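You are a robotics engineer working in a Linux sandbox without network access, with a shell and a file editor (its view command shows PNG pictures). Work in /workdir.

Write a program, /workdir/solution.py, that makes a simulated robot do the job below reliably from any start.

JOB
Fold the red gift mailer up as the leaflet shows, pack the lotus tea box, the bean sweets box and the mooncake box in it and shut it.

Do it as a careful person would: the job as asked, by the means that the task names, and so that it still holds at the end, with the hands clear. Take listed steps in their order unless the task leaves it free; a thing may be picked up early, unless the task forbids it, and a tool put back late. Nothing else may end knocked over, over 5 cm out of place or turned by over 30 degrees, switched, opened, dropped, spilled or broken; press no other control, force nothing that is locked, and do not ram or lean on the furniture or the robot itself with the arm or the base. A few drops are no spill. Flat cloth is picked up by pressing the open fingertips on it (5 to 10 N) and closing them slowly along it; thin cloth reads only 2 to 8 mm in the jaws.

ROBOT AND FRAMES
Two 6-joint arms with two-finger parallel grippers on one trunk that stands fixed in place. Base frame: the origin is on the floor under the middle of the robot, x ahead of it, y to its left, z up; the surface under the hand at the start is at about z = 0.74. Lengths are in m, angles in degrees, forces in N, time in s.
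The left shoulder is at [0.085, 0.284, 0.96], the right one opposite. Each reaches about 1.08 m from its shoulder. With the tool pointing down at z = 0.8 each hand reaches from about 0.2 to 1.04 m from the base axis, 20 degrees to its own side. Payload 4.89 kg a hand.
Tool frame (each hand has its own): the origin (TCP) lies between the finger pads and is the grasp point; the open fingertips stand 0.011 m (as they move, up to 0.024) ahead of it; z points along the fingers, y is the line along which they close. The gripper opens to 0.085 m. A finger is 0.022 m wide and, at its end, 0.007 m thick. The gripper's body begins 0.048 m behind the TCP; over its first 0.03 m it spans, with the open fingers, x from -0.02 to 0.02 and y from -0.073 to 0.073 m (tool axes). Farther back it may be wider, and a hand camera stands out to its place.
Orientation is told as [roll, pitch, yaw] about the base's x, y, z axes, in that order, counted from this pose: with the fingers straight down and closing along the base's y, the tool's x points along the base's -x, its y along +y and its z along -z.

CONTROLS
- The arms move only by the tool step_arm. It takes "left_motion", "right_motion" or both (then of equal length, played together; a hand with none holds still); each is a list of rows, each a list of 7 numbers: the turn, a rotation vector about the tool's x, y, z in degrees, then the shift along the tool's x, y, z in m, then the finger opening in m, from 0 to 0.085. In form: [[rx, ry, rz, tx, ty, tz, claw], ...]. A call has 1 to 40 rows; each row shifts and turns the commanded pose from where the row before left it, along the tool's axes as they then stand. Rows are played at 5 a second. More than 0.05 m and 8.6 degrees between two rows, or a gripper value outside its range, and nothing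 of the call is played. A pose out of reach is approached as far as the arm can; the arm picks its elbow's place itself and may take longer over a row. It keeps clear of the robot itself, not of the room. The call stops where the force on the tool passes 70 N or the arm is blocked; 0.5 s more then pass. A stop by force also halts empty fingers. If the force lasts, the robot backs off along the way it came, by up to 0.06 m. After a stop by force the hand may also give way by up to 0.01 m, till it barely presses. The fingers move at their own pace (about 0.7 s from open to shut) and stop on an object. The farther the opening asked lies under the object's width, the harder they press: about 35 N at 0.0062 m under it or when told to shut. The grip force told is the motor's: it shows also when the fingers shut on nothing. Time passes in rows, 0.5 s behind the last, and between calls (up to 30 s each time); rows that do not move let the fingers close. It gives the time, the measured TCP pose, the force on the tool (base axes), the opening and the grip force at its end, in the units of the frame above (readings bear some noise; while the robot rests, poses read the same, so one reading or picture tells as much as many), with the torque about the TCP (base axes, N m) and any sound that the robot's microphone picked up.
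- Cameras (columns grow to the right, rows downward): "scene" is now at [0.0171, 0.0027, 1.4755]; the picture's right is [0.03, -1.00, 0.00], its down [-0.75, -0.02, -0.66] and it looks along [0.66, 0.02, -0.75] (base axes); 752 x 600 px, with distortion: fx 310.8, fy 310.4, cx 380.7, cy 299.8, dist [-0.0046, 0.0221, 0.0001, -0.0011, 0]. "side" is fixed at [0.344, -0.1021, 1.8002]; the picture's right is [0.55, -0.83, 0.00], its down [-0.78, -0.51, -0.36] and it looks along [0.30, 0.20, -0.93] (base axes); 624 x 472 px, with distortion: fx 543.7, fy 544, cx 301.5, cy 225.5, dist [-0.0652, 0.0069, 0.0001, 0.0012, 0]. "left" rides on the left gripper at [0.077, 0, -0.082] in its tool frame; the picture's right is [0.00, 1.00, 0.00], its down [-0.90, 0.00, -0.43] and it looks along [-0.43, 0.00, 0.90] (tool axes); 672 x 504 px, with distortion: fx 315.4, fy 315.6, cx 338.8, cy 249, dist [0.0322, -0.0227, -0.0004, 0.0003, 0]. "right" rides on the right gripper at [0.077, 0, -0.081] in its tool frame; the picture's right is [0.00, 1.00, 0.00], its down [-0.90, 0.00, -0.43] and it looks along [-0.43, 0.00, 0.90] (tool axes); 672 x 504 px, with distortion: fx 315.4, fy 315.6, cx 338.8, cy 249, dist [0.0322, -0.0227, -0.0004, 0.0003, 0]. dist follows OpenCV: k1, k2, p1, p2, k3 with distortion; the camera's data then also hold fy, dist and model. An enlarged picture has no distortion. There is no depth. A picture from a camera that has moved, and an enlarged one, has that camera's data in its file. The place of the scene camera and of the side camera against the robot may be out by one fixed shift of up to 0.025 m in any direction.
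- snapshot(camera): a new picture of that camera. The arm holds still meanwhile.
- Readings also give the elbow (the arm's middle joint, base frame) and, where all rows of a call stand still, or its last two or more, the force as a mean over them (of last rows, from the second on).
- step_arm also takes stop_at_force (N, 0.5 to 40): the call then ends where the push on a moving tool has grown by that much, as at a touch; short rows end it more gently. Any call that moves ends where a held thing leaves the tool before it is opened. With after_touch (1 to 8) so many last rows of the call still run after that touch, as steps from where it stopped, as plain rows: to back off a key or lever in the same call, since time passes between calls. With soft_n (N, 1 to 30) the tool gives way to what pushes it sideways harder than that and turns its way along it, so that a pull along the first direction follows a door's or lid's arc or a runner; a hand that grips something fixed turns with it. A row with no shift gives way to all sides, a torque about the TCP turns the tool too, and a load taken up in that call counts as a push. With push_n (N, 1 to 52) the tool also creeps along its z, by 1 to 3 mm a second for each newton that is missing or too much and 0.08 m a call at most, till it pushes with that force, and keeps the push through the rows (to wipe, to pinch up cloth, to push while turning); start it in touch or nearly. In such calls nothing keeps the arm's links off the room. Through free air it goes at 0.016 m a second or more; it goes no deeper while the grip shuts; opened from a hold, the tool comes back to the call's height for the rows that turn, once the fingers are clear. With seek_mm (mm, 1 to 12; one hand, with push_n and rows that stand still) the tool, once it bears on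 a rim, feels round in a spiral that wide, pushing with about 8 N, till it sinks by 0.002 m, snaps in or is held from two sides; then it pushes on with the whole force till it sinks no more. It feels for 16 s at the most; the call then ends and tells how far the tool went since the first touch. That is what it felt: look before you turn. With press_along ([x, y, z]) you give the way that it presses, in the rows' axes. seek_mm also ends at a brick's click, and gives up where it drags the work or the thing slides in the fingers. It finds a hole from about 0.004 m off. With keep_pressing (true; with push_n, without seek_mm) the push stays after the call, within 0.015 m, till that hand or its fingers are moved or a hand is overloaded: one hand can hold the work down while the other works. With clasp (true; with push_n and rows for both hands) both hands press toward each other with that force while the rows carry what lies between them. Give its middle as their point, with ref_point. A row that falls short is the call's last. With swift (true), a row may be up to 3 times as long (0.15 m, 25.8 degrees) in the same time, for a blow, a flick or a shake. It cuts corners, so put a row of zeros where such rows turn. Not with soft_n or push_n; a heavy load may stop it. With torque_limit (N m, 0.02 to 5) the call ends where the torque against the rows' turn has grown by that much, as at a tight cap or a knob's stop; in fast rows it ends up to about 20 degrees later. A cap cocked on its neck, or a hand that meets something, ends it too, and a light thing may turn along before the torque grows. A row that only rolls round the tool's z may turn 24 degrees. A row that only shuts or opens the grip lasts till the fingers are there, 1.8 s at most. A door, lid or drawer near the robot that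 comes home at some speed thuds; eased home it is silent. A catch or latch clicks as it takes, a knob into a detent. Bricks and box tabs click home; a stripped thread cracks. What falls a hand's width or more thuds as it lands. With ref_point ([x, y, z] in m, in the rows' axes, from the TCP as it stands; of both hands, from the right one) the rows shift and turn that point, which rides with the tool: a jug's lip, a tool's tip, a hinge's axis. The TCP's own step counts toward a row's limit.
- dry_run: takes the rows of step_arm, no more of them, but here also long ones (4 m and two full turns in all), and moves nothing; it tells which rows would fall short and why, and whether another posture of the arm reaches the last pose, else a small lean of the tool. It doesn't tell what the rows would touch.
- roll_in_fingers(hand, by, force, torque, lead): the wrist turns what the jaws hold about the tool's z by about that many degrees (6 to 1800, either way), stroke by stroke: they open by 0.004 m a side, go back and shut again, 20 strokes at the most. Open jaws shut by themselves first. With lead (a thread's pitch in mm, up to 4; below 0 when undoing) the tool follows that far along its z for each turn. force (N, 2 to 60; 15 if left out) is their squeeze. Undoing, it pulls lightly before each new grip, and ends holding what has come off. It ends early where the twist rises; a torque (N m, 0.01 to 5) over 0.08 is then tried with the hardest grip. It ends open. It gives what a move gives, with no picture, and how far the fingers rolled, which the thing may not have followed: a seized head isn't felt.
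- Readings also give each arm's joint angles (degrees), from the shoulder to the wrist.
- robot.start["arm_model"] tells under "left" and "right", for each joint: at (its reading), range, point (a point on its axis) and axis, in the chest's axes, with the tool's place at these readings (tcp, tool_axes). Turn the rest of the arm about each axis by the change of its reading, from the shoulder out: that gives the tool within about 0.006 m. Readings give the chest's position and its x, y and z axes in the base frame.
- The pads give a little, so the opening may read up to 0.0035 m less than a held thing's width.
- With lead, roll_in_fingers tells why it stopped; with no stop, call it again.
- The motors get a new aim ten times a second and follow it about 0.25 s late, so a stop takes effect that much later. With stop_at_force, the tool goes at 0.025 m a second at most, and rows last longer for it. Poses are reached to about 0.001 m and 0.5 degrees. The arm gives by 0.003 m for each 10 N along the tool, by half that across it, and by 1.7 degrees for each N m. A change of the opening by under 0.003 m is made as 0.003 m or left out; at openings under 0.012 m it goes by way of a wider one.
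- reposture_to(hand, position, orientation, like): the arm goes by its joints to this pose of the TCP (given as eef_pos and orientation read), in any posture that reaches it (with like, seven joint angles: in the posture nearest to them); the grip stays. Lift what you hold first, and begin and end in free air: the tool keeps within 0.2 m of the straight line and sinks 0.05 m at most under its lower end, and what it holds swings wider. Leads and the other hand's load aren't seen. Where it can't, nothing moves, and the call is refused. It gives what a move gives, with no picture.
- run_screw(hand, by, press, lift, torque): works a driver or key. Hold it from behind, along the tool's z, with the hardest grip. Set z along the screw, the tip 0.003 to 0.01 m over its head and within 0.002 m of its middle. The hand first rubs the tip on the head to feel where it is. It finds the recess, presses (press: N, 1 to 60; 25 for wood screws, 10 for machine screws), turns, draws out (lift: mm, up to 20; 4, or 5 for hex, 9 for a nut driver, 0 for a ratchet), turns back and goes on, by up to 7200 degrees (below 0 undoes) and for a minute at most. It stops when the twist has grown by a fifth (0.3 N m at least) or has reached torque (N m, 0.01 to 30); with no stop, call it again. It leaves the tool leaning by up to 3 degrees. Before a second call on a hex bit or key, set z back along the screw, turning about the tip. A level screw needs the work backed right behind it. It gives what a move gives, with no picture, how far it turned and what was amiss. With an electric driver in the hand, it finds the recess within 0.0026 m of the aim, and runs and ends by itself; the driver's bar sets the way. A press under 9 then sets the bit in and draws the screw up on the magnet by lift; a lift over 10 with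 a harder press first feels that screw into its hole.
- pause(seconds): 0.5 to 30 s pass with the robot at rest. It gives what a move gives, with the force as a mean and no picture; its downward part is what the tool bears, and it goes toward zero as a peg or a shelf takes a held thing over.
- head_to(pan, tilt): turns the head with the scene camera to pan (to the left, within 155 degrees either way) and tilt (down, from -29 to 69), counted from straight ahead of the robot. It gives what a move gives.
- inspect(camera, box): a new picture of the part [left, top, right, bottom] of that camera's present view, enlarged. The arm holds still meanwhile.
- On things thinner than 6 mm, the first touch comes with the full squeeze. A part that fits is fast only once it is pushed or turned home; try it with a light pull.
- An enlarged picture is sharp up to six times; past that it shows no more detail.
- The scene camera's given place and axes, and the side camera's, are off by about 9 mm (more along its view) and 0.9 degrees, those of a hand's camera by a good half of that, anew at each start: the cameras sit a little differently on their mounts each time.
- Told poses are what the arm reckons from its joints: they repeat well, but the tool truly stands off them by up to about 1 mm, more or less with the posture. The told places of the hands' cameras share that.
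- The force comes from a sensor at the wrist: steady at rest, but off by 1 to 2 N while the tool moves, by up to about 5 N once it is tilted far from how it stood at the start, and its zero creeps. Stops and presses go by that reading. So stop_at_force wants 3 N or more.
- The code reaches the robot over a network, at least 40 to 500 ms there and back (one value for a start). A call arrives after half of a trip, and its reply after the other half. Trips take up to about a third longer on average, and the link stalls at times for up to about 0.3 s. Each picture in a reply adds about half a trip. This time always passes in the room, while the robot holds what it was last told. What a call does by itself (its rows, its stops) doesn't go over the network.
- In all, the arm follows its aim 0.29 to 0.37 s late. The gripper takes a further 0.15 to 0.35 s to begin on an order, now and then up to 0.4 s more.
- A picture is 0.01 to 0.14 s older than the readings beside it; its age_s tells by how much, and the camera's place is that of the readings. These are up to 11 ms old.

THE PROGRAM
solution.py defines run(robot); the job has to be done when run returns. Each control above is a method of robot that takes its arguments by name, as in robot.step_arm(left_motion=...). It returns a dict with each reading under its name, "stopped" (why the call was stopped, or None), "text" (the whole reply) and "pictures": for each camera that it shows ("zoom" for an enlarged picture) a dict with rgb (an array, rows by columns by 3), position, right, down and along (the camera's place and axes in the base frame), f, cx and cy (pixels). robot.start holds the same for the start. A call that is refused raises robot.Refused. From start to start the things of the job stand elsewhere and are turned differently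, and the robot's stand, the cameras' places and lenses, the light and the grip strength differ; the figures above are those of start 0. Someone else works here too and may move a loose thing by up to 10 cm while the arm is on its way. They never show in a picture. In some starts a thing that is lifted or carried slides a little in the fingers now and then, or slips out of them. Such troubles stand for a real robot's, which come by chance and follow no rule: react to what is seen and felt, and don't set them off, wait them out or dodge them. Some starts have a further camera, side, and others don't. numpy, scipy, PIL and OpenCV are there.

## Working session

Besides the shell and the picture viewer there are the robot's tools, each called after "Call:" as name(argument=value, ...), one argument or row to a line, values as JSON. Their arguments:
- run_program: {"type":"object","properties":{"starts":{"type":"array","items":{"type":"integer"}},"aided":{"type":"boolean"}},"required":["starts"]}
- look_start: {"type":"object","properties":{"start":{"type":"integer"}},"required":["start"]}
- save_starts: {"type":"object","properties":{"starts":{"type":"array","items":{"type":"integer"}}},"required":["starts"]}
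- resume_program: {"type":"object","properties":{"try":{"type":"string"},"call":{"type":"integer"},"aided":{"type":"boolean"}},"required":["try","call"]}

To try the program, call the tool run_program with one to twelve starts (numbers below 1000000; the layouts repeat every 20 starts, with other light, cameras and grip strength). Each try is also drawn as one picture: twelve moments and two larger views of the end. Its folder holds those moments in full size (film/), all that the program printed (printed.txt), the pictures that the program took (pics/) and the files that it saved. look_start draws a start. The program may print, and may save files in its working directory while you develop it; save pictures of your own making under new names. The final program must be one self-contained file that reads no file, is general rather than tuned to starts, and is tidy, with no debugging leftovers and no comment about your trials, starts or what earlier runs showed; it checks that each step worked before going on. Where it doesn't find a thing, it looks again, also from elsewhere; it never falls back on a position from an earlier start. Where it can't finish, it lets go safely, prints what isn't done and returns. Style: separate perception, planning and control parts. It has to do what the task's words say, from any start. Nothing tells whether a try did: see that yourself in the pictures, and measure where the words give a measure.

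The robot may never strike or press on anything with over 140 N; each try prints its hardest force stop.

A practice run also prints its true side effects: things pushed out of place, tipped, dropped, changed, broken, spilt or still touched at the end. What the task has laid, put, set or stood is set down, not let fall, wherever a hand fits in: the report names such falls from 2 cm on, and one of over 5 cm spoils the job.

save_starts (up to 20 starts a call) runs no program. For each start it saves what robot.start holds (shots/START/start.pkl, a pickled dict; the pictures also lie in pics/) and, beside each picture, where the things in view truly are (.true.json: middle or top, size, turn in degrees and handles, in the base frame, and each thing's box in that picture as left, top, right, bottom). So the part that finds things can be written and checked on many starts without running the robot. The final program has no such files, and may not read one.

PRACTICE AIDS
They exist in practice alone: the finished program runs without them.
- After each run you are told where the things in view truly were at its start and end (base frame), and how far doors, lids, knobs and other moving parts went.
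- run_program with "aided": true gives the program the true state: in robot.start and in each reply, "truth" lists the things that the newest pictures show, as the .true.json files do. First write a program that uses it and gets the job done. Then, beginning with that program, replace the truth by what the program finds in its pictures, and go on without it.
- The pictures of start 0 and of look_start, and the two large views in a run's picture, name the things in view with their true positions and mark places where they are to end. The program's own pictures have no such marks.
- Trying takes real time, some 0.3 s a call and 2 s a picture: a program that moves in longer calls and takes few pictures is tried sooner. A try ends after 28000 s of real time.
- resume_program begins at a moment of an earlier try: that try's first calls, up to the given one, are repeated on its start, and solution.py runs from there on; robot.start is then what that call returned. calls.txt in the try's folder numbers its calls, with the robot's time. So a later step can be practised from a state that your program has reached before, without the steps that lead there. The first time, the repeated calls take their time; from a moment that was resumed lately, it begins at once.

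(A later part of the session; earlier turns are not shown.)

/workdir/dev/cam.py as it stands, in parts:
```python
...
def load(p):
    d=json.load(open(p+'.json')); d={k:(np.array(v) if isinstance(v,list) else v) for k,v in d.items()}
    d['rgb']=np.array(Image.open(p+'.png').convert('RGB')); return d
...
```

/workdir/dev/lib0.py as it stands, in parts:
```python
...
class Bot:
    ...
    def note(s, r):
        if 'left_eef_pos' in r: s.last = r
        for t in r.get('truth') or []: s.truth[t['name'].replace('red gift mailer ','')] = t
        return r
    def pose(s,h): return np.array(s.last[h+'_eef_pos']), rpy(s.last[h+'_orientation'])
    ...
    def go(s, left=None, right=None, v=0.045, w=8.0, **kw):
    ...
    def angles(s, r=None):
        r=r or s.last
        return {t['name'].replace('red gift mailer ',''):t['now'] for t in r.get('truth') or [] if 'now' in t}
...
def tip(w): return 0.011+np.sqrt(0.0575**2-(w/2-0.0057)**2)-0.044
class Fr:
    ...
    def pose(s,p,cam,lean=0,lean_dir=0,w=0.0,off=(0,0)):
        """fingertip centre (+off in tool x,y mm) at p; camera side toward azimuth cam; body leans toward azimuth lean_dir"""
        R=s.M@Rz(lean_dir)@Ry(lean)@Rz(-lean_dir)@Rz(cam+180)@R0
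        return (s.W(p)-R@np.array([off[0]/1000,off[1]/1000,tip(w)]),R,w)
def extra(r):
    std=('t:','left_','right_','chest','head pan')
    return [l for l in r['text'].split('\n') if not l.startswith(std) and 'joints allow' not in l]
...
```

Call:
run_program(
  starts=[18],
  aided=true,
)

```text
start 18: the program ran to its end; ended at 36 s after 24 calls; force stops 0; side effects: gift box is still touched; picture: runs/004_start18/film.png
truly, at the start (base frame, m): red gift mailer middle [0.619, -0.025, 0.741], turned -83.0 degrees; lotus tea box middle [0.548, -0.388, 0.75], turned -63.0 degrees; red gift mailer inside top [0.623, -0.024, 0.743], turned -83.0 degrees; bean sweets box middle [0.614, 0.307, 0.749], turned -77.0 degrees; mooncake box middle [0.768, 0.234, 0.751], turned -139.0 degrees; red gift mailer right inner wall middle [0.642, -0.218, 0.741], turned to 0.0 degrees (shut 90.0, open 0.0); red gift mailer right wall top middle [0.638, -0.184, 0.741], turned to 0.0 degrees (shut 90.0, open 0.0); red gift mailer left inner wall middle [0.597, 0.168, 0.741], turned to 0.0 degrees (shut 90.0, open 0.0); red gift mailer right outer wall middle [0.634, -0.149, 0.741], turned to -0.0 degrees (shut 90.0, open 0.0); red gift mailer right front ear middle [0.547, -0.149, 0.741], turned to -0.0 degrees (shut 90.0, open 0.0); red gift mailer left wall top middle [0.601, 0.134, 0.741], turned to 0.0 degrees (shut 90.0, open 0.0); red gift mailer right back ear middle [0.719, -0.129, 0.741], turned to 0.0 degrees (shut 90.0, open 0.0); red gift mailer left outer wall middle [0.605, 0.099, 0.741], turned to -0.0 degrees (shut 90.0, open 0.0); red gift mailer left front ear middle [0.52, 0.079, 0.741], turned to -0.0 degrees (shut 90.0, open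 0.0); red gift mailer left back ear middle [0.692, 0.1, 0.741], turned to 0.0 degrees (shut 90.0, open 0.0); red gift mailer right lid wing middle [0.805, -0.109, 0.741], turned to 0.0 degrees (shut 90.0, open 0.0)
truly, at the end (base frame, m): red gift mailer middle [0.62, -0.024, 0.741], turned -84.0 degrees; lotus tea box middle [0.548, -0.388, 0.75], turned -63.0 degrees; red gift mailer inside top [0.624, -0.023, 0.743], turned -84.0 degrees; bean sweets box middle [0.614, 0.307, 0.749], turned -77.0 degrees; mooncake box middle [0.768, 0.234, 0.751], turned -139.0 degrees; red gift mailer right outer wall middle [0.634, -0.148, 0.742], turned to 0.0 degrees (shut 90.0, open 0.0); red gift mailer right back ear middle [0.719, -0.128, 0.742], turned to 0.0 degrees (shut 90.0, open 0.0); red gift mailer front wall middle [0.533, -0.033, 0.742], turned to 0.2 degrees (shut 90.0, open 0.0); red gift mailer right wall top middle [0.638, -0.183, 0.742], turned to -0.0 degrees (shut 90.0, open 0.0); red gift mailer back wall middle [0.708, -0.014, 0.741], turned to 0.0 degrees (shut 90.0, open 0.0); red gift mailer left front ear middle [0.522, 0.081, 0.742], turned to 0.0 degrees (shut 90.0, open 0.0); red gift mailer right front ear middle [0.547, -0.147, 0.742], turned to 0.0 degrees (shut 90.0, open 0.0); red gift mailer right inner wall middle [0.642, -0.217, 0.742], turned to -0.0 degrees (shut 90.0, open 0.0); red gift mailer right lid wing middle [0.806, -0.109, 0.742], turned to 0.0 degrees (shut 90.0, open 0.0); red gift mailer left outer wall middle [0.607, 0.101, 0.742], turned to 0.0 degrees (shut 90.0, open 0.0); red gift mailer lid middle [0.794, -0.005, 0.741], turned to -0.0 degrees (shut 90.0, open 0.0)
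truly, parts that move: red gift mailer right inner wall turns from 90 (shut) to 0 (open) degrees: 0 at the start, 0 to 0 on the way, -0 at the end; red gift mailer right wall top turns from 90 (shut) to 0 (open) degrees: 0 at the start, 0 to 0 on the way, -0 at the end; red gift mailer left inner wall turns from 90 (shut) to 0 (open) degrees: 0 at the start, 0 to 0 on the way, 0 at the end; red gift mailer right outer wall turns from 90 (shut) to 0 (open) degrees: -0 at the start, -0 to -0 on the way, 0 at the end; red gift mailer right front ear turns from 90 (shut) to 0 (open) degrees: -0 at the start, -0 to -0 on the way, 0 at the end; red gift mailer left wall top turns from 90 (shut) to 0 (open) degrees: 0 at the start, 0 to 0 on the way, 0 at the end; red gift mailer right back ear turns from 90 (shut) to 0 (open) degrees: 0 at the start, 0 to 0 on the way, 0 at the end; red gift mailer left outer wall turns from 90 (shut) to 0 (open) degrees: -0 at the start, -0 to -0 on the way, 0 at the end
 e[0.3, 0.5, -0.6] F[0.0, 0.3, 0.4] w0.0 | r e[0.7, -0.4, 1.7] F[-2.4, -0.9, 6.0] w0.0 []
        [0.619, -0.025, 0.741] -83.0 0 {}
pause t 10.8 | l e[0.3, 0.5, -0.6] F[0.1, 0.1, 0.2] w0.0 | r e[0.7, -0.4, 1.7] F[-2.4, -0.7, 6.1] w0.0 []
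        [0.619, -0.025, 0.741] -83.0 0 {}
zero t 12.1 | l e[0.3, 0.5, -0.6] F[0.1, -0.2, 0.0] w0.0 | r e[0.7, -0.4, 1.7] F[-2.4, -0.5, 6.0] w0.0 []
        [0.619, -0.025, 0.741] -83.0 0 {}
zero t 13.4 | l e[0.3, 0.5, -0.6] F[0.0, 0.1, -0.1] w0.0 | r e[0.7, -0.4, 1.7] F[-2.6, -0.7, 5.8] w0.0 []
        [0.619, -0.025, 0.741] -83.0 0 {}
keep t 14.6 | l e[0.2, 0.4, -0.6] F[-0.1, 0.2, 0.1] w0.0 | r e[0.6, -0.2, 1.2] F[-1.3, -2.8, 11.1] w0.0 []
        [0.619, -0.025, 0.741] -83.0 0 {}
r65 t 16.6 | l e[-0.3, -0.1, 0.2] F[0.0, -0.1, -0.2] w0.0 | r e[0.6, -0.0, 1.0] F[-2.5, -5.4, 14.7] w0.0 []
        [0.62, -0.024, 0.741] -83.0 0 {}
r63 t 18.1 | l e[0.5, -0.4, 0.4] F[0.2, -0.1, 0.1] w0.0 | r e[0.6, -0.0, 1.0] F[-2.5, -5.2, 14.6] w0.0 []
        [0.62, -0.024, 0.741] -83.0 0 {}
r62 t 19.3 | l e[-0.1, 0.2, -0.3] F[-2.5, 0.0, -0.2] w0.0 | r e[0.7, 0.2, 1.0] F[-1.8, -4.7, 14.2] w0.0 []
        [0.62, -0.024, 0.741] -83.0 0 {}
r61 t 20.5 | l e[-0.5, -0.2, -0.0] F[-2.4, -0.1, 0.1] w0.0 | r e[0.8, 0.3, 1.0] F[-2.0, -4.3, 14.1] w0.0 []
        [0.62, -0.024, 0.741] -84.0 0 {}
a3 t 22.0 | l e[0.9, -0.2, -0.0] F[-0.6, -0.3, -0.4] w0.0 | r e[1.2, 0.5, 1.0] F[-1.4, -4.1, 14.4] w0.0 []
        [0.62, -0.024, 0.741] -84.0 0 {}
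a6 t 23.4 | l e[-0.2, -0.3, -0.1] F[-0.1, 0.1, -0.1] w0.0 | r e[1.2, 0.6, 1.0] F[-0.9, -3.8, 14.3] w0.0 []
        [0.62, -0.024, 0.741] -84.0 0 {}
a10 t 24.8 | l e[0.0, -0.4, 0.1] F[-0.3, 0.0, 0.1] w0.0 | r e[1.2, 0.6, 1.0] F[-1.4, -3.8, 14.3] w0.0 []
        [0.62, -0.024, 0.741] -84.0 0 {}
a20 t 26.6 | l e[0.0, 0.0, 0.2] F[0.1, 0.2, 0.1] w0.0 | r e[1.2, 0.6, 1.0] F[-1.3, -4.0, 14.5] w0.0 []
        [0.62, -0.024, 0.741] -84.0 0 {}
a30 t 28.4 | l e[0.2, -0.0, -0.0] F[-0.3, -0.2, 0.3] w0.0 | r e[1.2, 0.6, 1.0] F[-1.3, -3.7, 14.4] w0.0 []
        [0.62, -0.024, 0.741] -84.0 0 {}
a40 t 30.3 | l e[-0.3, 0.3, -0.2] F[0.1, -0.1, 0.6] w0.0 | r e[1.2, 0.6, 1.0] F[-1.0, -3.4, 14.3] w0.0 []
        [0.62, -0.024, 0.741] -84.0 0 {}
release t 32.4 | l e[-0.5, -0.1, -0.0] F[0.2, -0.3, 0.1] w0.0 | r e[1.2, 0.7, 1.0] F[-1.2, -3.6, 13.8] w0.0 []
        [0.62, -0.024, 0.741] -84.0 0 {}
pause t 35.8 | l e[-0.3, -0.1, 0.1] F[0.1, -0.3, 0.1] w0.0 | r e[1.2, 0.7, 1.0] F[-1.3, -3.5, 14.4] w0.0 []
        [0.62, -0.024, 0.741] -84.0 0 {}
```

```bash
cd /workdir; d=$(ls -d runs/*|tail -1); cat $d/printed.txt; ls $d/pics
```

```text
above t 2.7 | l e[-1.1, -0.8, 0.5] F[-0.1, 0.2, -0.1] w0.0 | r e[-0.3, -0.4, -0.4] F[-0.7, -1.3, 0.3] w0.0 []
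        [0.619, -0.025, 0.741] -83.0 0 {}
near t 4.0 | l e[-0.6, -0.5, 0.1] F[-0.2, -0.2, 0.2] w0.0 | r e[0.3, -0.0, -0.8] F[-0.5, -1.1, 0.6] w0.0 []
        [0.619, -0.025, 0.741] -83.0 0 {}
STOP stopped in row 1 (left hand): the force on the tool changed by as much as was asked; the commanded pose now lies on the row's line, as far along as the tool got
touch t 5.9 | l e[0.0, 0.0, 0.0] F[0.5, -0.3, 0.7] w0.0 | r e[0.3, -0.1, -0.6] F[-1.0, -0.9, 0.3] w0.0 ["stopped in row 1 (left hand): the force on the tool changed by as much as was asked; the commanded pose now lies on the row's line, as far along as the tool got"]
        [0.619, -0.025, 0.741] -83.0 0 {}
[0.4783, 0.0084, 0.7638]
up t 7.1 | l e[0.5, 0.4, -0.6] F[0.1, 0.0, 0.3] w0.0 | r e[0.3, -0.1, -0.6] F[-0.7, -0.9, 0.3] w0.0 []
        [0.619, -0.025, 0.741] -83.0 0 {}
[0.4796, 0.0093, 0.7646]
press t 9.0 | l e[0.3, 0.5, -0.6] F[0.0, 0.3, 0.4] w0.0 | r e[0.7, -0.4, 1.7] F[-2.4, -0.9, 6.0] w0.0 []
        [0.619, -0.025, 0.741] -83.0 0 {}
pause t 10.8 | l e[0.3, 0.5, -0.6] F[0.1, 0.1, 0.2] w0.0 | r e[0.7, -0.4, 1.7] F[-2.4, -0.7, 6.1] w0.0 []
        [0.619, -0.025, 0.741] -83.0 0 {}
zero t 12.1 | l e[0.3, 0.5, -0.6] F[0.1, -0.2, 0.0] w0.0 | r e[0.7, -0.4, 1.7] F[-2.4, -0.5, 6.0] w0.0 []
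        [0.619, -0.025, 0.741] -83.0 0 {}
zero t 13.4 | l e[0.3, 0.5, -0.6] F[0.0, 0.1, -0.1] w0.0 | r e[0.7, -0.4, 1.7] F[-2.6, -0.7, 5.8] w0.0 []
        [0.619, -0.025, 0.741] -83.0 0 {}
keep t 14.6 | l e[0.2, 0.4, -0.6] F[-0.1, 0.2, 0.1] w0.0 | r e[0.6, -0.2, 1.2] F[-1.3, -2.8, 11.1] w0.0 []
        [0.619, -0.025, 0.741] -83.0 0 {}
r65 t 16.6 | l e[-0.3, -0.1, 0.2] F[0.0, -0.1, -0.2] w0.0 | r e[0.6, -0.0, 1.0] F[-2.5, -5.4, 14.7] w0.0 []
        [0.62, -0.024, 0.741] -83.0 0 {}
r63 t 18.1 | l e[0.5, -0.4, 0.4] F[0.2, -0.1, 0.1] w0.0 | r e[0.6, -0.0, 1.0] F[-2.5, -5.2, 14.6] w0.0 []
        [0.62, -0.024, 0.741] -83.0 0 {}
r62 t 19.3 | l e[-0.1, 0.2, -0.3] F[-2.5, 0.0, -0.2] w0.0 | r e[0.7, 0.2, 1.0] F[-1.8, -4.7, 14.2] w0.0 []
        [0.62, -0.024, 0.741] -83.0 0 {}
r61 t 20.5 | l e[-0.5, -0.2, -0.0] F[-2.4, -0.1, 0.1] w0.0 | r e[0.8, 0.3, 1.0] F[-2.0, -4.3, 14.1] w0.0 []
        [0.62, -0.024, 0.741] -84.0 0 {}
a3 t 22.0 | l e[0.9, -0.2, -0.0] F[-0.6, -0.3, -0.4] w0.0 | r e[1.2, 0.5, 1.0] F[-1.4, -4.1, 14.4] w0.0 []
        [0.62, -0.024, 0.741] -84.0 0 {}
a6 t 23.4 | l e[-0.2, -0.3, -0.1] F[-0.1, 0.1, -0.1] w0.0 | r e[1.2, 0.6, 1.0] F[-0.9, -3.8, 14.3] w0.0 []
        [0.62, -0.024, 0.741] -84.0 0 {}
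a10 t 24.8 | l e[0.0, -0.4, 0.1] F[-0.3, 0.0, 0.1] w0.0 | r e[1.2, 0.6, 1.0] F[-1.4, -3.8, 14.3] w0.0 []
        [0.62, -0.024, 0.741] -84.0 0 {}
a20 t 26.6 | l e[0.0, 0.0, 0.2] F[0.1, 0.2, 0.1] w0.0 | r e[1.2, 0.6, 1.0] F[-1.3, -4.0, 14.5] w0.0 []
        [0.62, -0.024, 0.741] -84.0 0 {}
a30 t 28.4 | l e[0.2, -0.0, -0.0] F[-0.3, -0.2, 0.3] w0.0 | r e[1.2, 0.6, 1.0] F[-1.3, -3.7, 14.4] w0.0 []
        [0.62, -0.024, 0.741] -84.0 0 {}
a40 t 30.3 | l e[-0.3, 0.3, -0.2] F[0.1, -0.1, 0.6] w0.0 | r e[1.2, 0.6, 1.0] F[-1.0, -3.4, 14.3] w0.0 []
        [0.62, -0.024, 0.741] -84.0 0 {}
release t 32.4 | l e[-0.5, -0.1, -0.0] F[0.2, -0.3, 0.1] w0.0 | r e[1.2, 0.7, 1.0] F[-1.2, -3.6, 13.8] w0.0 []
        [0.62, -0.024, 0.741] -84.0 0 {}
pause t 35.8 | l e[-0.3, -0.1, 0.1] F[0.1, -0.3, 0.1] w0.0 | r e[1.2, 0.7, 1.0] F[-1.3, -3.5, 14.4] w0.0 []
        [0.62, -0.024, 0.741] -84.0 0 {}
000_left.json
000_left.png
000_right.json
000_right.png
000_scene.json
000_scene.png
000_side.json
000_side.png
012_left.json
012_left.png
026_left.json
026_left.png
028_left.json
028_left.png
```

```bash
cd /workdir; cat >> dev/lib0.py <<'EOF'
T0=time.time()
def show(s,tag='',F=None):
    r=s.last; F=F or s.F
    o=[]
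    for h in ('left','right'):
        p,R=s.pose(h); t=F.M.T@(p+R[:,2]*tip(r[h+'_width'])-F.c)*1000
        o.append(f"| {h[0]} {np.round(t,1).tolist()} F{np.round(F.M.T@r[h+'_wrist_force'],1).tolist()}")
    m=s.truth.get('red gift mailer',{})
    c=np.round(F.M.T@(np.array(m['centre'])-F.c)*1000).tolist()
    ab=lambda k:''.join(w[0] for w in k.split()) if k not in('lid',) else k
    print(tag,f"t{r['t']}/{time.time()-T0:.0f}",*o,[e[:110] for e in extra(r)] or '',c,m.get('yaw'),m.get('tilt'),{ab(k):v for k,v in s.angles().items() if abs(v)>0.4},flush=True)
Bot.show=show
def sync(s,h): s.cmd[h][:2]=s.pose(h)
Bot.sync=sync
EOF
cat > dev/e3.py <<'EOF'
def run(robot):
    b=Bot(robot)
    m=b.truth['red gift mailer']; b.F=F=Fr(m['centre'],-83.3)
    H=lambda z:F.pose((0,45,z),-90,35,90,w=0.07,off=(-11,0))
    o=(-11,0)
    def arc(a,r=63,lean=0): return F.pose((0,-56.6-r*np.cos(np.radians(a)),0.7+r*np.sin(np.radians(a))),-90,lean,-90,off=o)
    b.go(left=F.pose((0,-135,160),-90,20,-90),right=F.pose((120,100,160),-90,35,90,w=0.07)); b.show('above')
    b.go(left=[F.pose((0,-135,20),-90),arc(0,67)],right=[H(40),H(8)]); b.show('near')
    b.go(right=H(-2),v=0.003); b.show('press')
    b.note(robot.snapshot(camera='left'))
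    b.go(left=[arc(0,64),arc(0,63.9),arc(0,63.8)],push_n=5,press_along=[-1,0,0]); b.show('push')
    b.go(left=[arc(a,63.8) for a in (1,2,3,4,6,8,10)],push_n=5,press_along=[-1,0,0]); b.show('a10')
    b.go(left=[arc(a,63.8) for a in range(12,41,2)],push_n=5,press_along=[-1,0,0]); b.show('a40')
    b.sync('left')
    b.note(robot.snapshot(camera='left'))
    b.go(left=F.pose((0,-125,40),-90,off=o),v=0.01); b.show('release')
    b.note(robot.pause(seconds=2)); b.show('pause')
EOF
cat dev/lib0.py dev/e3.py > solution.py
```

```text
(no output)
```

Call:
run_program(
  starts=[18],
  aided=true,
)

```text
start 18: the program ran to its end; ended at 21 s after 10 calls; force stops 0; side effects: gift box is still touched; picture: runs/005_start18/film.png
truly, at the start (base frame, m): red gift mailer middle [0.619, -0.025, 0.741], turned -83.0 degrees; lotus tea box middle [0.548, -0.388, 0.75], turned -63.0 degrees; red gift mailer inside top [0.623, -0.024, 0.743], turned -83.0 degrees; bean sweets box middle [0.614, 0.307, 0.749], turned -77.0 degrees; mooncake box middle [0.768, 0.234, 0.751], turned -139.0 degrees; red gift mailer right inner wall middle [0.642, -0.218, 0.741], turned to 0.0 degrees (shut 90.0, open 0.0); red gift mailer right wall top middle [0.638, -0.184, 0.741], turned to 0.0 degrees (shut 90.0, open 0.0); red gift mailer left inner wall middle [0.597, 0.168, 0.741], turned to 0.0 degrees (shut 90.0, open 0.0); red gift mailer right outer wall middle [0.634, -0.149, 0.741], turned to -0.0 degrees (shut 90.0, open 0.0); red gift mailer right front ear middle [0.547, -0.149, 0.741], turned to -0.0 degrees (shut 90.0, open 0.0); red gift mailer left wall top middle [0.601, 0.134, 0.741], turned to 0.0 degrees (shut 90.0, open 0.0); red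 gift mailer right back ear middle [0.719, -0.129, 0.741], turned to 0.0 degrees (shut 90.0, open 0.0); red gift mailer left outer wall middle [0.605, 0.099, 0.741], turned to -0.0 degrees (shut 90.0, open 0.0); red gift mailer left front ear middle [0.52, 0.079, 0.741], turned to -0.0 degrees (shut 90.0, open 0.0); red gift mailer left back ear middle [0.692, 0.1, 0.741], turned to 0.0 degrees (shut 90.0, open 0.0); red gift mailer right lid wing middle [0.805, -0.109, 0.741], turned to 0.0 degrees (shut 90.0, open 0.0)
truly, at the end (base frame, m): red gift mailer middle [0.619, -0.025, 0.741], turned -83.0 degrees; lotus tea box middle [0.548, -0.388, 0.75], turned -63.0 degrees; red gift mailer inside top [0.623, -0.024, 0.743], turned -83.0 degrees; bean sweets box middle [0.614, 0.307, 0.749], turned -77.0 degrees; mooncake box middle [0.768, 0.234, 0.751], turned -139.0 degrees; red gift mailer back wall middle [0.707, -0.014, 0.741], turned to 0.0 degrees (shut 90.0, open 0.0); red gift mailer front wall middle [0.532, -0.035, 0.742], turned to -0.0 degrees (shut 90.0, open 0.0); red gift mailer right back ear middle [0.719, -0.129, 0.741], turned to 0.0 degrees (shut 90.0, open 0.0); red gift mailer left back ear middle [0.692, 0.1, 0.741], turned to 0.0 degrees (shut 90.0, open 0.0); red gift mailer lid middle [0.793, -0.004, 0.741], turned to -0.0 degrees (shut 90.0, open 0.0); red gift mailer right outer wall middle [0.634, -0.149, 0.741], turned to 0.0 degrees (shut 90.0, open 0.0); red gift mailer left outer wall middle [0.605, 0.099, 0.741], turned to 0.0 degrees (shut 90.0, open 0.0); red gift mailer right front ear middle [0.547, -0.149, 0.742], turned to -0.0 degrees (shut 90.0, open 0.0); red gift mailer left front ear middle [0.52, 0.079, 0.742],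 turned to -0.0 degrees (shut 90.0, open 0.0); red gift mailer right wall top middle [0.638, -0.183, 0.742], turned to -0.0 degrees (shut 90.0, open 0.0); red gift mailer right lid wing middle [0.805, -0.109, 0.741], turned to 0.0 degrees (shut 90.0, open 0.0)
truly, parts that move: red gift mailer right inner wall turns from 90 (shut) to 0 (open) degrees: 0 at the start, 0 to 0 on the way, 0 at the end; red gift mailer right wall top turns from 90 (shut) to 0 (open) degrees: 0 at the start, 0 to 0 on the way, -0 at the end; red gift mailer left inner wall turns from 90 (shut) to 0 (open) degrees: 0 at the start, 0 to 0 on the way, 0 at the end; red gift mailer right outer wall turns from 90 (shut) to 0 (open) degrees: -0 at the start, -0 to -0 on the way, 0 at the end; red gift mailer right front ear turns from 90 (shut) to 0 (open) degrees: -0 at the start, -0 to -0 on the way, -0 at the end; red gift mailer left wall top turns from 90 (shut) to 0 (open) degrees: 0 at the start, 0 to 0 on the way, 0 at the end; red gift mailer right back ear turns from 90 (shut) to 0 (open) degrees: 0 at the start, 0 to 0 on the way, 0 at the end; red gift mailer left outer wall turns from 90 (shut) to 0 (open) degrees: -0 at the start, -0 to -0 on the way, 0 at the end
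above t2.8/7 | l [0.5, -135.7, 160.4] F[-1.6, 0.1, 0.1] | r [120.0, 100.5, 159.7] F[1.2, -0.4, 0.1]  [0.0, 0.0, 1.0] -83.0 0 {}
near t4.8/13 | l [0.1, -135.4, 1.0] F[0.4, -0.0, 0.4] | r [-0.1, 36.2, 13.9] F[1.3, -0.3, 0.4]  [0.0, 0.0, 1.0] -83.0 0 {}
press t6.7/20 | l [0.1, -135.3, 1.1] F[0.1, -0.2, 0.1] | r [0.5, 36.6, 9.2] F[2.0, -3.9, 12.6]  [0.0, 0.0, 1.0] -83.0 0 {}
push t8.9/34 | l [0.7, -127.7, 1.0] F[-0.1, -0.4, -0.4] | r [0.4, 36.7, 9.3] F[1.9, -3.9, 12.7]  [0.0, 0.0, 1.0] -83.0 0 {}
a10 t11.3/47 | l [0.5, -117.2, 11.8] F[0.2, -0.3, -0.2] | r [0.4, 36.7, 9.3] F[2.3, -3.4, 12.6]  [0.0, 0.0, 1.0] -83.0 0 {}
a40 t15.3/69 | l [-0.1, -82.3, 41.5] F[0.0, -0.5, -0.2] | r [0.4, 36.8, 9.3] F[2.1, -3.4, 12.7]  [0.0, 0.0, 1.0] -83.0 0 {}
release t18.1/85 | l [0.3, -135.6, 41.1] F[0.2, 0.4, -0.2] | r [0.4, 36.8, 9.3] F[2.1, -3.4, 12.5]  [0.0, 0.0, 1.0] -83.0 0 {}
pause t21.0/100 | l [0.3, -135.5, 41.1] F[0.2, 0.3, -0.1] | r [0.4, 36.8, 9.3] F[1.8, -3.4, 12.4]  [0.0, 0.0, 1.0] -83.0 0 {}
```

```bash
cd /workdir; cat > dev/e4.py <<'EOF'
def run(robot):
    import os
    print(os.getcwd(), time.time())
    b=Bot(robot)
    V=int(robot.start['pictures']['scene']['rgb'].sum())
    sid=[s for s,v in SIDS.items() if v==V]
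    print(sid)
    sid=sid[0]
    m=b.truth['red gift mailer']; b.F=F=Fr(m['centre'],-83.3)
    o=(-11,0)
    if sid in (18,38):
        H=lambda z:F.pose((15,45,z),-90,35,90,w=0.07,off=(-11,0))
        def arc(a,r=63,lean=0): return F.pose((25,-56.6-r*np.cos(np.radians(a)),0.7+r*np.sin(np.radians(a))),-90,lean,-90,off=o)
        b.go(left=[F.pose((0,-135,160),-90,20,-90),F.pose((25,-135,20),-90),arc(0,66)],right=[F.pose((120,100,160),-90,35,90,w=0.07),H(40),H(5)]); b.show('near')
        b.go(right=H(-4),v=0.005); b.show('press')
        if sid==18:
            b.go(left=[arc(0,61)]); b.show('push')
            b.go(left=[arc(a,61) for a in (2,5,10)]); b.show('a10')
            b.go(left=[arc(a,61.5) for a in range(15,41,5)]); b.show('a40')
        else:
            b.go(left=[arc(0,62)]); b.show('push')
            b.go(left=[arc(a,62) for a in (0,1,2,5,10)],push_n=5,press_along=[-1,0,0]); b.show('a10')
            b.go(left=[arc(a,62) for a in range(15,41,5)],push_n=5,press_along=[-1,0,0]); b.show('a40')
            b.sync('left')
        b.go(left=arc(5,75)); b.show('release')
        if b.angles().get('front wall',0)<12: return
        def face(a,r=52,lean=30):
            a=np.radians(a); return F.pose((25,-56.6-r*np.cos(a)-1.5*np.sin(a),1.5+r*np.sin(a)-1.5*np.cos(a)),-90,lean,-90,off=o)
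        b.go(left=[face(12,75),face(12,59)]); b.show('under')
        b.go(left=[face(a,59) for a in (20,30,40)]+[face(a,54) for a in range(50,91,10)]); b.show('90')
        b.go(left=[face(a,54) for a in range(80,29,-10)]); b.show('rel')
        b.go(left=[face(a,54) for a in range(40,121,10)]); b.show('120')
        b.go(left=[face(a,54) for a in range(110,49,-10)]); b.show('rel')
        b.go(left=[face(a,54,45) for a in range(60,151,10)]); b.show('150')
        b.go(left=[face(a,54,45) for a in range(140,59,-10)]); b.show('rel')
        b.note(robot.pause(seconds=4)); b.show('pause')
    else:
        H=lambda z:F.pose((45,0,z),180,35,0,w=0.07,off=(-11,0))
        def arc(a,r=131,lean=0): return F.pose((-93.3-r*np.cos(np.radians(a)),0,0.7+r*np.sin(np.radians(a))),180,lean,180,off=o)
        b.go(left=[F.pose((-240,0,100),180),F.pose((-240,0,20),180),arc(0,135)],right=[F.pose((120,0,160),180,35,0,w=0.07),H(40),H(5)]); b.show('near')
        b.go(right=H(-4),v=0.005); b.show('press')
        b.go(left=[arc(0,129.5)]); b.show('push')
        b.go(left=[arc(a,129.5) for a in (1,2,5)]); b.show('a5')
        b.go(left=[arc(a,129.5) for a in (7,10)]); b.show('a10')
        b.go(left=[arc(a,129.5) for a in (15,20)]); b.show('a20')
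        b.go(left=[arc(a,129.5) for a in (25,30)]); b.show('a30')
        b.go(left=arc(10,150)); b.show('release')
    print(time.time())
EOF
```

```text
(no output)
```

Call:
save_starts(
  starts=[38,58,78,98],
)

```text
shots/38: start.pkl, pics/000_scene.true.json, pics/000_right.true.json, pics/000_left.true.json, pics/000_side.true.json
shots/58: start.pkl, pics/000_scene.true.json, pics/000_right.true.json, pics/000_left.true.json, pics/000_side.true.json
shots/78: start.pkl, pics/000_scene.true.json, pics/000_right.true.json, pics/000_left.true.json, pics/000_side.true.json
shots/98: start.pkl, pics/000_scene.true.json, pics/000_right.true.json, pics/000_left.true.json, pics/000_side.true.json
```

```bash
cd /workdir; python3 - <<'EOF' > dev/sids.py
import pickle,json,sys
print('SIDS=',{i:int(pickle.load(open(f'shots/{i}/start.pkl','rb'))['pictures']['scene']['rgb'].sum()) for i in (18,38,58,78,98)})
for i in (18,38,58,78,98):
    d=pickle.load(open(f'shots/{i}/start.pkl','rb'))
    print(i,d['left_eef_pos'],list(d['pictures']),[ (t['centre'],t['yaw']) for t in json.load(open(f'shots/{i}/pics/000_scene.true.json'))['things'][:2]],file=sys.stderr)
EOF
cat dev/sids.py; sed -i 's/sid=\[s for s,v in SIDS.items() if v==V\]/sid=[min(SIDS,key=lambda s:abs(SIDS[s]-V))]/' dev/e4.py; cat dev/lib0.py dev/sids.py dev/e4.py > solution.py
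```

```text
SIDS= {18: 160920953, 38: 134989166, 58: 153983696, 78: 132299566, 98: 158083639}
18 [0.5604, 0.3112, 1.0653] ['scene', 'right', 'left', 'side'] [([0.619, -0.025, 0.741], -83.0), ([0.548, -0.388, 0.75], -63.0)]
38 [0.5214, 0.2076, 1.0593] ['scene', 'right', 'left', 'side'] [([0.619, -0.025, 0.741], -83.0), ([0.548, -0.388, 0.75], -63.0)]
58 [0.5255, 0.1949, 1.028] ['scene', 'right', 'left', 'side'] [([0.619, -0.025, 0.741], -83.0), ([0.548, -0.388, 0.75], -63.0)]
78 [0.5179, 0.2151, 1.0592] ['scene', 'right', 'left', 'side'] [([0.619, -0.025, 0.741], -83.0), ([0.548, -0.388, 0.75], -63.0)]
98 [0.6563, 0.3066, 1.0714] ['scene', 'right', 'left', 'side'] [([0.619, -0.025, 0.741], -83.0), ([0.548, -0.388, 0.75], -63.0)]
```

Call:
run_program(
  starts=[18,38,58],
  aided=true,
)

```text
start 18: the program ran to its end; ended at 12 s after 6 calls; force stops 0; side effects: gift box is still touched; picture: runs/007_start18/film.png
truly, at the start (base frame, m): red gift mailer middle [0.619, -0.025, 0.741], turned -83.0 degrees; lotus tea box middle [0.548, -0.388, 0.75], turned -63.0 degrees; red gift mailer inside top [0.623, -0.024, 0.743], turned -83.0 degrees; bean sweets box middle [0.614, 0.307, 0.749], turned -77.0 degrees; mooncake box middle [0.768, 0.234, 0.751], turned -139.0 degrees; red gift mailer right inner wall middle [0.642, -0.218, 0.741], turned to 0.0 degrees (shut 90.0, open 0.0); red gift mailer right wall top middle [0.638, -0.184, 0.741], turned to 0.0 degrees (shut 90.0, open 0.0); red gift mailer left inner wall middle [0.597, 0.168, 0.741], turned to 0.0 degrees (shut 90.0, open 0.0); red gift mailer right outer wall middle [0.634, -0.149, 0.741], turned to -0.0 degrees (shut 90.0, open 0.0); red gift mailer right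 front ear middle [0.547, -0.149, 0.741], turned to -0.0 degrees (shut 90.0, open 0.0); red gift mailer left wall top middle [0.601, 0.134, 0.741], turned to 0.0 degrees (shut 90.0, open 0.0); red gift mailer right back ear middle [0.719, -0.129, 0.741], turned to 0.0 degrees (shut 90.0, open 0.0); red gift mailer left outer wall middle [0.605, 0.099, 0.741], turned to -0.0 degrees (shut 90.0, open 0.0); red gift mailer left front ear middle [0.52, 0.079, 0.741], turned to -0.0 degrees (shut 90.0, open 0.0); red gift mailer left back ear middle [0.692, 0.1, 0.741], turned to 0.0 degrees (shut 90.0, open 0.0); red gift mailer right lid wing middle [0.805, -0.109, 0.741], turned to 0.0 degrees (shut 90.0, open 0.0)
truly, at the end (base frame, m): red gift mailer middle [0.619, -0.025, 0.741], turned -83.0 degrees; lotus tea box middle [0.548, -0.388, 0.75], turned -63.0 degrees; red gift mailer inside top [0.623, -0.024, 0.743], turned -83.0 degrees; bean sweets box middle [0.614, 0.307, 0.749], turned -77.0 degrees; mooncake box middle [0.768, 0.234, 0.751], turned -139.0 degrees; red gift mailer back wall middle [0.707, -0.014, 0.741], turned to 0.0 degrees (shut 90.0, open 0.0); red gift mailer front wall middle [0.532, -0.035, 0.742], turned to 0.0 degrees (shut 90.0, open 0.0); red gift mailer right back ear middle [0.719, -0.129, 0.741], turned to 0.0 degrees (shut 90.0, open 0.0); red gift mailer right front ear middle [0.547, -0.149, 0.742], turned to 0.0 degrees (shut 90.0, open 0.0); red gift mailer right outer wall middle [0.634, -0.149, 0.741], turned to 0.0 degrees (shut 90.0, open 0.0); red gift mailer lid middle [0.793, -0.004, 0.741], turned to 0.0 degrees (shut 90.0, open 0.0); red gift mailer left back ear middle [0.692, 0.1, 0.742], turned to 0.0 degrees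 (shut 90.0, open 0.0); red gift mailer left outer wall middle [0.605, 0.099, 0.742], turned to 0.0 degrees (shut 90.0, open 0.0); red gift mailer right wall top middle [0.638, -0.183, 0.742], turned to -0.0 degrees (shut 90.0, open 0.0); red gift mailer left front ear middle [0.52, 0.079, 0.742], turned to 0.0 degrees (shut 90.0, open 0.0); red gift mailer right lid wing middle [0.805, -0.109, 0.741], turned to 0.0 degrees (shut 90.0, open 0.0)
truly, parts that move: red gift mailer right inner wall turns from 90 (shut) to 0 (open) degrees: 0 at the start, 0 to 0 on the way, 0 at the end; red gift mailer right wall top turns from 90 (shut) to 0 (open) degrees: 0 at the start, 0 to 0 on the way, -0 at the end; red gift mailer left inner wall turns from 90 (shut) to 0 (open) degrees: 0 at the start, 0 to 0 on the way, 0 at the end; red gift mailer right outer wall turns from 90 (shut) to 0 (open) degrees: -0 at the start, -0 to -0 on the way, 0 at the end; red gift mailer right front ear turns from 90 (shut) to 0 (open) degrees: -0 at the start, -0 to -0 on the way, 0 at the end; red gift mailer left wall top turns from 90 (shut) to 0 (open) degrees: 0 at the start, 0 to 0 on the way, 0 at the end; red gift mailer right back ear turns from 90 (shut) to 0 (open) degrees: 0 at the start, 0 to 0 on the way, 0 at the end; red gift mailer left outer wall turns from 90 (shut) to 0 (open) degrees: -0 at the start, -0 to -0 on the way, 0 at the end
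/workdir/runs/007_start18 1798474442.7988043
[18]
near t3.7/10 | l [26.0, -134.8, 1.0] F[0.2, -0.1, 0.3] | r [15.7, 36.8, 10.7] F[1.4, -0.1, 0.0]  [0.0, 0.0, 1.0] -83.0 0 {}
press t5.1/14 | l [25.8, -134.8, 1.4] F[-0.1, -0.3, 0.2] | r [15.2, 36.9, 9.1] F[2.5, -4.7, 17.4]  [0.0, 0.0, 1.0] -83.0 0 {}
push t6.3/22 | l [25.6, -130.1, 0.9] F[-0.4, -2.5, 0.4] | r [15.2, 36.9, 9.1] F[2.2, -4.3, 17.8]  [0.0, 0.0, 1.0] -83.0 0 {}
a10 t8.0/34 | l [25.4, -128.5, 11.1] F[-0.2, -0.2, -0.4] | r [15.2, 36.9, 9.1] F[2.1, -4.1, 17.3]  [0.0, 0.0, 1.0] -83.0 0 {}
a40 t10.2/46 | l [25.5, -115.0, 40.5] F[0.2, -0.1, -0.7] | r [15.1, 37.0, 9.1] F[2.5, -3.9, 17.6]  [0.0, 0.0, 1.0] -83.0 0 {}
release t11.4/52 | l [25.4, -142.9, 7.6] F[-0.1, 0.0, 0.1] | r [15.1, 37.1, 9.2] F[2.0, -4.2, 17.7]  [0.0, 0.0, 1.0] -83.0 0 {}

start 38: the program ran to its end; ended at 11 s after 6 calls; force stops 0; side effects: gift box is still touched; picture: runs/007_start38/film.png
truly, at the start (base frame, m): red gift mailer middle [0.619, -0.025, 0.741], turned -83.0 degrees; lotus tea box middle [0.548, -0.388, 0.75], turned -63.0 degrees; red gift mailer inside top [0.623, -0.025, 0.743], turned -83.0 degrees; bean sweets box middle [0.614, 0.307, 0.749], turned -77.0 degrees; mooncake box middle [0.768, 0.234, 0.751], turned -139.0 degrees; red gift mailer right front ear middle [0.547, -0.149, 0.741], turned to -0.0 degrees (shut 90.0, open 0.0); red gift mailer right outer wall middle [0.634, -0.149, 0.741], turned to -0.0 degrees (shut 90.0, open 0.0); red gift mailer right wall top middle [0.638, -0.184, 0.741], turned to 0.0 degrees (shut 90.0, open 0.0); red gift mailer right inner wall middle [0.642, -0.218, 0.741], turned to 0.0 degrees (shut 90.0, open 0.0); red gift mailer front wall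 middle [0.532, -0.035, 0.741], turned to 0.0 degrees (shut 90.0, open 0.0); red gift mailer right back ear middle [0.719, -0.129, 0.741], turned to 0.0 degrees (shut 90.0, open 0.0); red gift mailer left inner wall middle [0.597, 0.168, 0.741], turned to 0.0 degrees (shut 90.0, open 0.0); red gift mailer left wall top middle [0.601, 0.134, 0.741], turned to 0.0 degrees (shut 90.0, open 0.0); red gift mailer back wall middle [0.707, -0.015, 0.741], turned to -0.0 degrees (shut 90.0, open 0.0); red gift mailer left front ear middle [0.52, 0.079, 0.741], turned to -0.0 degrees (shut 90.0, open 0.0); red gift mailer left outer wall middle [0.605, 0.099, 0.741], turned to -0.0 degrees (shut 90.0, open 0.0)
truly, at the end (base frame, m): red gift mailer middle [0.62, -0.025, 0.741], turned -83.0 degrees; lotus tea box middle [0.548, -0.388, 0.75], turned -63.0 degrees; red gift mailer inside top [0.624, -0.024, 0.743], turned -83.0 degrees; bean sweets box middle [0.614, 0.307, 0.749], turned -77.0 degrees; mooncake box middle [0.768, 0.234, 0.751], turned -139.0 degrees; red gift mailer back wall middle [0.708, -0.015, 0.741], turned to 0.0 degrees (shut 90.0, open 0.0); red gift mailer front wall middle [0.533, -0.035, 0.742], turned to 0.8 degrees (shut 90.0, open 0.0); red gift mailer right back ear middle [0.719, -0.129, 0.742], turned to 0.0 degrees (shut 90.0, open 0.0); red gift mailer right front ear middle [0.547, -0.149, 0.742], turned to -0.0 degrees (shut 90.0, open 0.0); red gift mailer right outer wall middle [0.635, -0.149, 0.742], turned to 0.0 degrees (shut 90.0, open 0.0); red gift mailer lid middle [0.793, -0.005, 0.741], turned to 0.0 degrees (shut 90.0, open 0.0); red gift mailer left back ear middle [0.693, 0.099, 0.742], turned to 0.0 degrees (shut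 90.0, open 0.0); red gift mailer left outer wall middle [0.605, 0.099, 0.742], turned to 0.0 degrees (shut 90.0, open 0.0); red gift mailer right wall top middle [0.639, -0.184, 0.742], turned to -0.0 degrees (shut 90.0, open 0.0); red gift mailer left front ear middle [0.52, 0.079, 0.742], turned to -0.0 degrees (shut 90.0, open 0.0); red gift mailer right lid wing middle [0.806, -0.109, 0.742], turned to 0.0 degrees (shut 90.0, open 0.0)
truly, parts that move: red gift mailer right front ear turns from 90 (shut) to 0 (open) degrees: -0 at the start, -0 to -0 on the way, -0 at the end; red gift mailer right outer wall turns from 90 (shut) to 0 (open) degrees: -0 at the start, -0 to -0 on the way, 0 at the end; red gift mailer right wall top turns from 90 (shut) to 0 (open) degrees: 0 at the start, 0 to 0 on the way, -0 at the end; red gift mailer right inner wall turns from 90 (shut) to 0 (open) degrees: 0 at the start, 0 to 0 on the way, 0 at the end; red gift mailer front wall turns from 90 (shut) to 0 (open) degrees: 0 at the start, 0 to 0.8 on the way, 0.8 at the end; red gift mailer right back ear turns from 90 (shut) to 0 (open) degrees: 0 at the start, 0 to 0 on the way, 0 at the end; red gift mailer left inner wall turns from 90 (shut) to 0 (open) degrees: 0 at the start, 0 to 0 on the way, 0 at the end; red gift mailer left wall top turns from 90 (shut) to 0 (open) degrees: 0 at the start, 0 to 0 on the way, 0 at the end
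/workdir/runs/007_start38 1798474444.192952
[38]
near t3.2/7 | l [25.5, -133.9, 0.6] F[-0.0, -1.0, 1.1] | r [15.1, 36.3, 11.2] F[-0.3, 1.1, -1.2]  [0.0, 0.0, 1.0] -83.0 0 {}
press t4.3/12 | l [25.4, -134.1, 0.8] F[0.1, -0.8, 1.3] | r [14.5, 36.2, 8.7] F[0.5, -3.5, 14.8]  [0.0, 0.0, 1.0] -83.0 0 {}
push t5.2/17 | l [25.2, -130.3, 1.0] F[-0.4, -0.9, 0.5] | r [14.4, 36.2, 8.6] F[0.1, -3.5, 15.0]  [0.0, 0.0, 1.0] -83.0 0 {}
a10 t7.5/33 | l [24.9, -127.6, 11.2] F[-0.7, -0.6, -0.4] | r [14.6, 38.5, 9.0] F[0.4, 2.3, 14.2]  [0.0, 1.0, 1.0] -83.0 0 {'fw': 0.8}
a40 t9.5/42 | l [25.2, -105.5, 40.8] F[-0.0, -0.4, 0.2] | r [14.6, 38.5, 8.6] F[0.3, 1.7, 13.8]  [0.0, 1.0, 1.0] -83.0 0 {'fw': 0.8}
release t10.6/47 | l [25.4, -141.8, 7.2] F[-0.5, -0.5, 0.2] | r [14.6, 38.5, 8.6] F[-0.2, 1.7, 13.8]  [0.0, 1.0, 1.0] -83.0 0 {'fw': 0.8}

start 58: the program ran to its end; ended at 14 s after 8 calls; force stops 0; side effects: gift box is still touched; picture: runs/007_start58/film.png
truly, at the start (base frame, m): red gift mailer middle [0.619, -0.025, 0.741], turned -83.0 degrees; lotus tea box middle [0.548, -0.388, 0.75], turned -63.0 degrees; red gift mailer inside top [0.623, -0.025, 0.743], turned -83.0 degrees; bean sweets box middle [0.614, 0.307, 0.749], turned -77.0 degrees; mooncake box middle [0.768, 0.234, 0.751], turned -139.0 degrees; red gift mailer left inner wall middle [0.597, 0.168, 0.741], turned to 0.0 degrees (shut 90.0, open 0.0); red gift mailer left wall top middle [0.601, 0.134, 0.741], turned to 0.0 degrees (shut 90.0, open 0.0); red gift mailer right inner wall middle [0.642, -0.218, 0.741], turned to 0.0 degrees (shut 90.0, open 0.0); red gift mailer left front ear middle [0.52, 0.079, 0.741], turned to -0.0 degrees (shut 90.0, open 0.0); red gift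 mailer right wall top middle [0.638, -0.184, 0.741], turned to 0.0 degrees (shut 90.0, open 0.0); red gift mailer left outer wall middle [0.605, 0.099, 0.741], turned to -0.0 degrees (shut 90.0, open 0.0); red gift mailer right front ear middle [0.547, -0.149, 0.741], turned to -0.0 degrees (shut 90.0, open 0.0); red gift mailer right outer wall middle [0.634, -0.149, 0.741], turned to -0.0 degrees (shut 90.0, open 0.0); red gift mailer left back ear middle [0.692, 0.099, 0.741], turned to 0.0 degrees (shut 90.0, open 0.0); red gift mailer right back ear middle [0.719, -0.129, 0.741], turned to 0.0 degrees (shut 90.0, open 0.0); red gift mailer front wall middle [0.532, -0.035, 0.741], turned to 0.0 degrees (shut 90.0, open 0.0)
truly, at the end (base frame, m): red gift mailer middle [0.619, -0.025, 0.741], turned -83.0 degrees; lotus tea box middle [0.548, -0.388, 0.75], turned -63.0 degrees; red gift mailer inside top [0.623, -0.025, 0.743], turned -83.0 degrees; bean sweets box middle [0.614, 0.307, 0.749], turned -77.0 degrees; mooncake box middle [0.768, 0.234, 0.751], turned -139.0 degrees; red gift mailer left inner wall middle [0.597, 0.168, 0.742], turned to -0.0 degrees (shut 90.0, open 0.0); red gift mailer right outer wall middle [0.634, -0.149, 0.741], turned to 0.0 degrees (shut 90.0, open 0.0); red gift mailer back wall middle [0.707, -0.015, 0.741], turned to 0.0 degrees (shut 90.0, open 0.0); red gift mailer front wall middle [0.532, -0.035, 0.741], turned to 0.0 degrees (shut 90.0, open 0.0); red gift mailer left wall top middle [0.601, 0.134, 0.742], turned to -0.0 degrees (shut 90.0, open 0.0); red gift mailer right back ear middle [0.719, -0.129, 0.741], turned to 0.0 degrees (shut 90.0, open 0.0); red gift mailer right front ear middle [0.547, -0.149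, 0.741], turned to 0.0 degrees (shut 90.0, open 0.0); red gift mailer right wall top middle [0.638, -0.184, 0.741], turned to -0.0 degrees (shut 90.0, open 0.0); red gift mailer left outer wall middle [0.605, 0.099, 0.742], turned to 0.2 degrees (shut 90.0, open 0.0); red gift mailer right inner wall middle [0.642, -0.218, 0.741], turned to -0.0 degrees (shut 90.0, open 0.0); red gift mailer left front ear middle [0.52, 0.079, 0.742], turned to -0.0 degrees (shut 90.0, open 0.0)
truly, parts that move: red gift mailer left inner wall turns from 90 (shut) to 0 (open) degrees: 0 at the start, 0 to 0 on the way, -0 at the end; red gift mailer left wall top turns from 90 (shut) to 0 (open) degrees: 0 at the start, 0 to 0 on the way, -0 at the end; red gift mailer right inner wall turns from 90 (shut) to 0 (open) degrees: 0 at the start, 0 to 0 on the way, -0 at the end; red gift mailer left front ear turns from 90 (shut) to 0 (open) degrees: -0 at the start, -0 to -0 on the way, -0 at the end; red gift mailer right wall top turns from 90 (shut) to 0 (open) degrees: 0 at the start, 0 to 0 on the way, -0 at the end; red gift mailer left outer wall turns from 90 (shut) to 0 (open) degrees: -0 at the start, -0 to 0.2 on the way, 0.2 at the end; red gift mailer right front ear turns from 90 (shut) to 0 (open) degrees: -0 at the start, -0 to -0 on the way, 0 at the end; red gift mailer right outer wall turns from 90 (shut) to 0 (open) degrees: -0 at the start, -0 to -0 on the way, 0 at the end
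/workdir/runs/007_start58 1798474440.3579168
[58]
near t4.2/11 | l [-239.0, 0.8, 1.2] F[0.3, -0.4, 0.0] | r [35.9, 0.2, 12.1] F[1.1, 0.1, -0.1]  [0.0, 0.0, 1.0] -83.0 0 {}
press t6.4/18 | l [-238.9, 0.3, 1.4] F[0.4, -0.2, 0.0] | r [35.9, 0.9, 8.5] F[0.5, -3.1, 16.2]  [0.0, 0.0, 1.0] -83.0 0 {}
push t7.4/26 | l [-234.7, 0.4, 1.5] F[-3.2, -1.0, -0.4] | r [35.9, 0.9, 8.5] F[0.8, -3.2, 16.4]  [0.0, 0.0, 1.0] -83.0 0 {}
a5 t8.9/37 | l [-233.7, 0.3, 12.8] F[-0.4, -0.3, -0.6] | r [35.9, 0.9, 8.5] F[0.8, -3.2, 16.1]  [0.0, 0.0, 1.0] -83.0 0 {}
a10 t10.1/44 | l [-231.5, -0.2, 24.4] F[-0.0, -0.4, -0.5] | r [35.9, 0.9, 8.5] F[0.3, -3.2, 16.4]  [0.0, 0.0, 1.0] -83.0 0 {}
a20 t11.4/52 | l [-225.8, -0.5, 46.0] F[0.0, 0.2, -1.1] | r [35.9, 0.9, 8.5] F[0.5, -3.2, 16.6]  [0.0, 0.0, 1.0] -83.0 0 {}
a30 t12.7/60 | l [-216.2, -0.1, 66.6] F[0.0, 0.3, -0.8] | r [35.9, 0.9, 8.5] F[0.6, -3.2, 16.1]  [0.0, 0.0, 1.0] -83.0 0 {}
release t13.9/66 | l [-252.1, 0.2, 27.7] F[0.1, -0.4, -0.5] | r [35.9, 0.9, 8.5] F[1.0, -3.5, 16.4]  [0.0, 0.0, 1.0] -83.0 0 {}
1798474506.4142349
```

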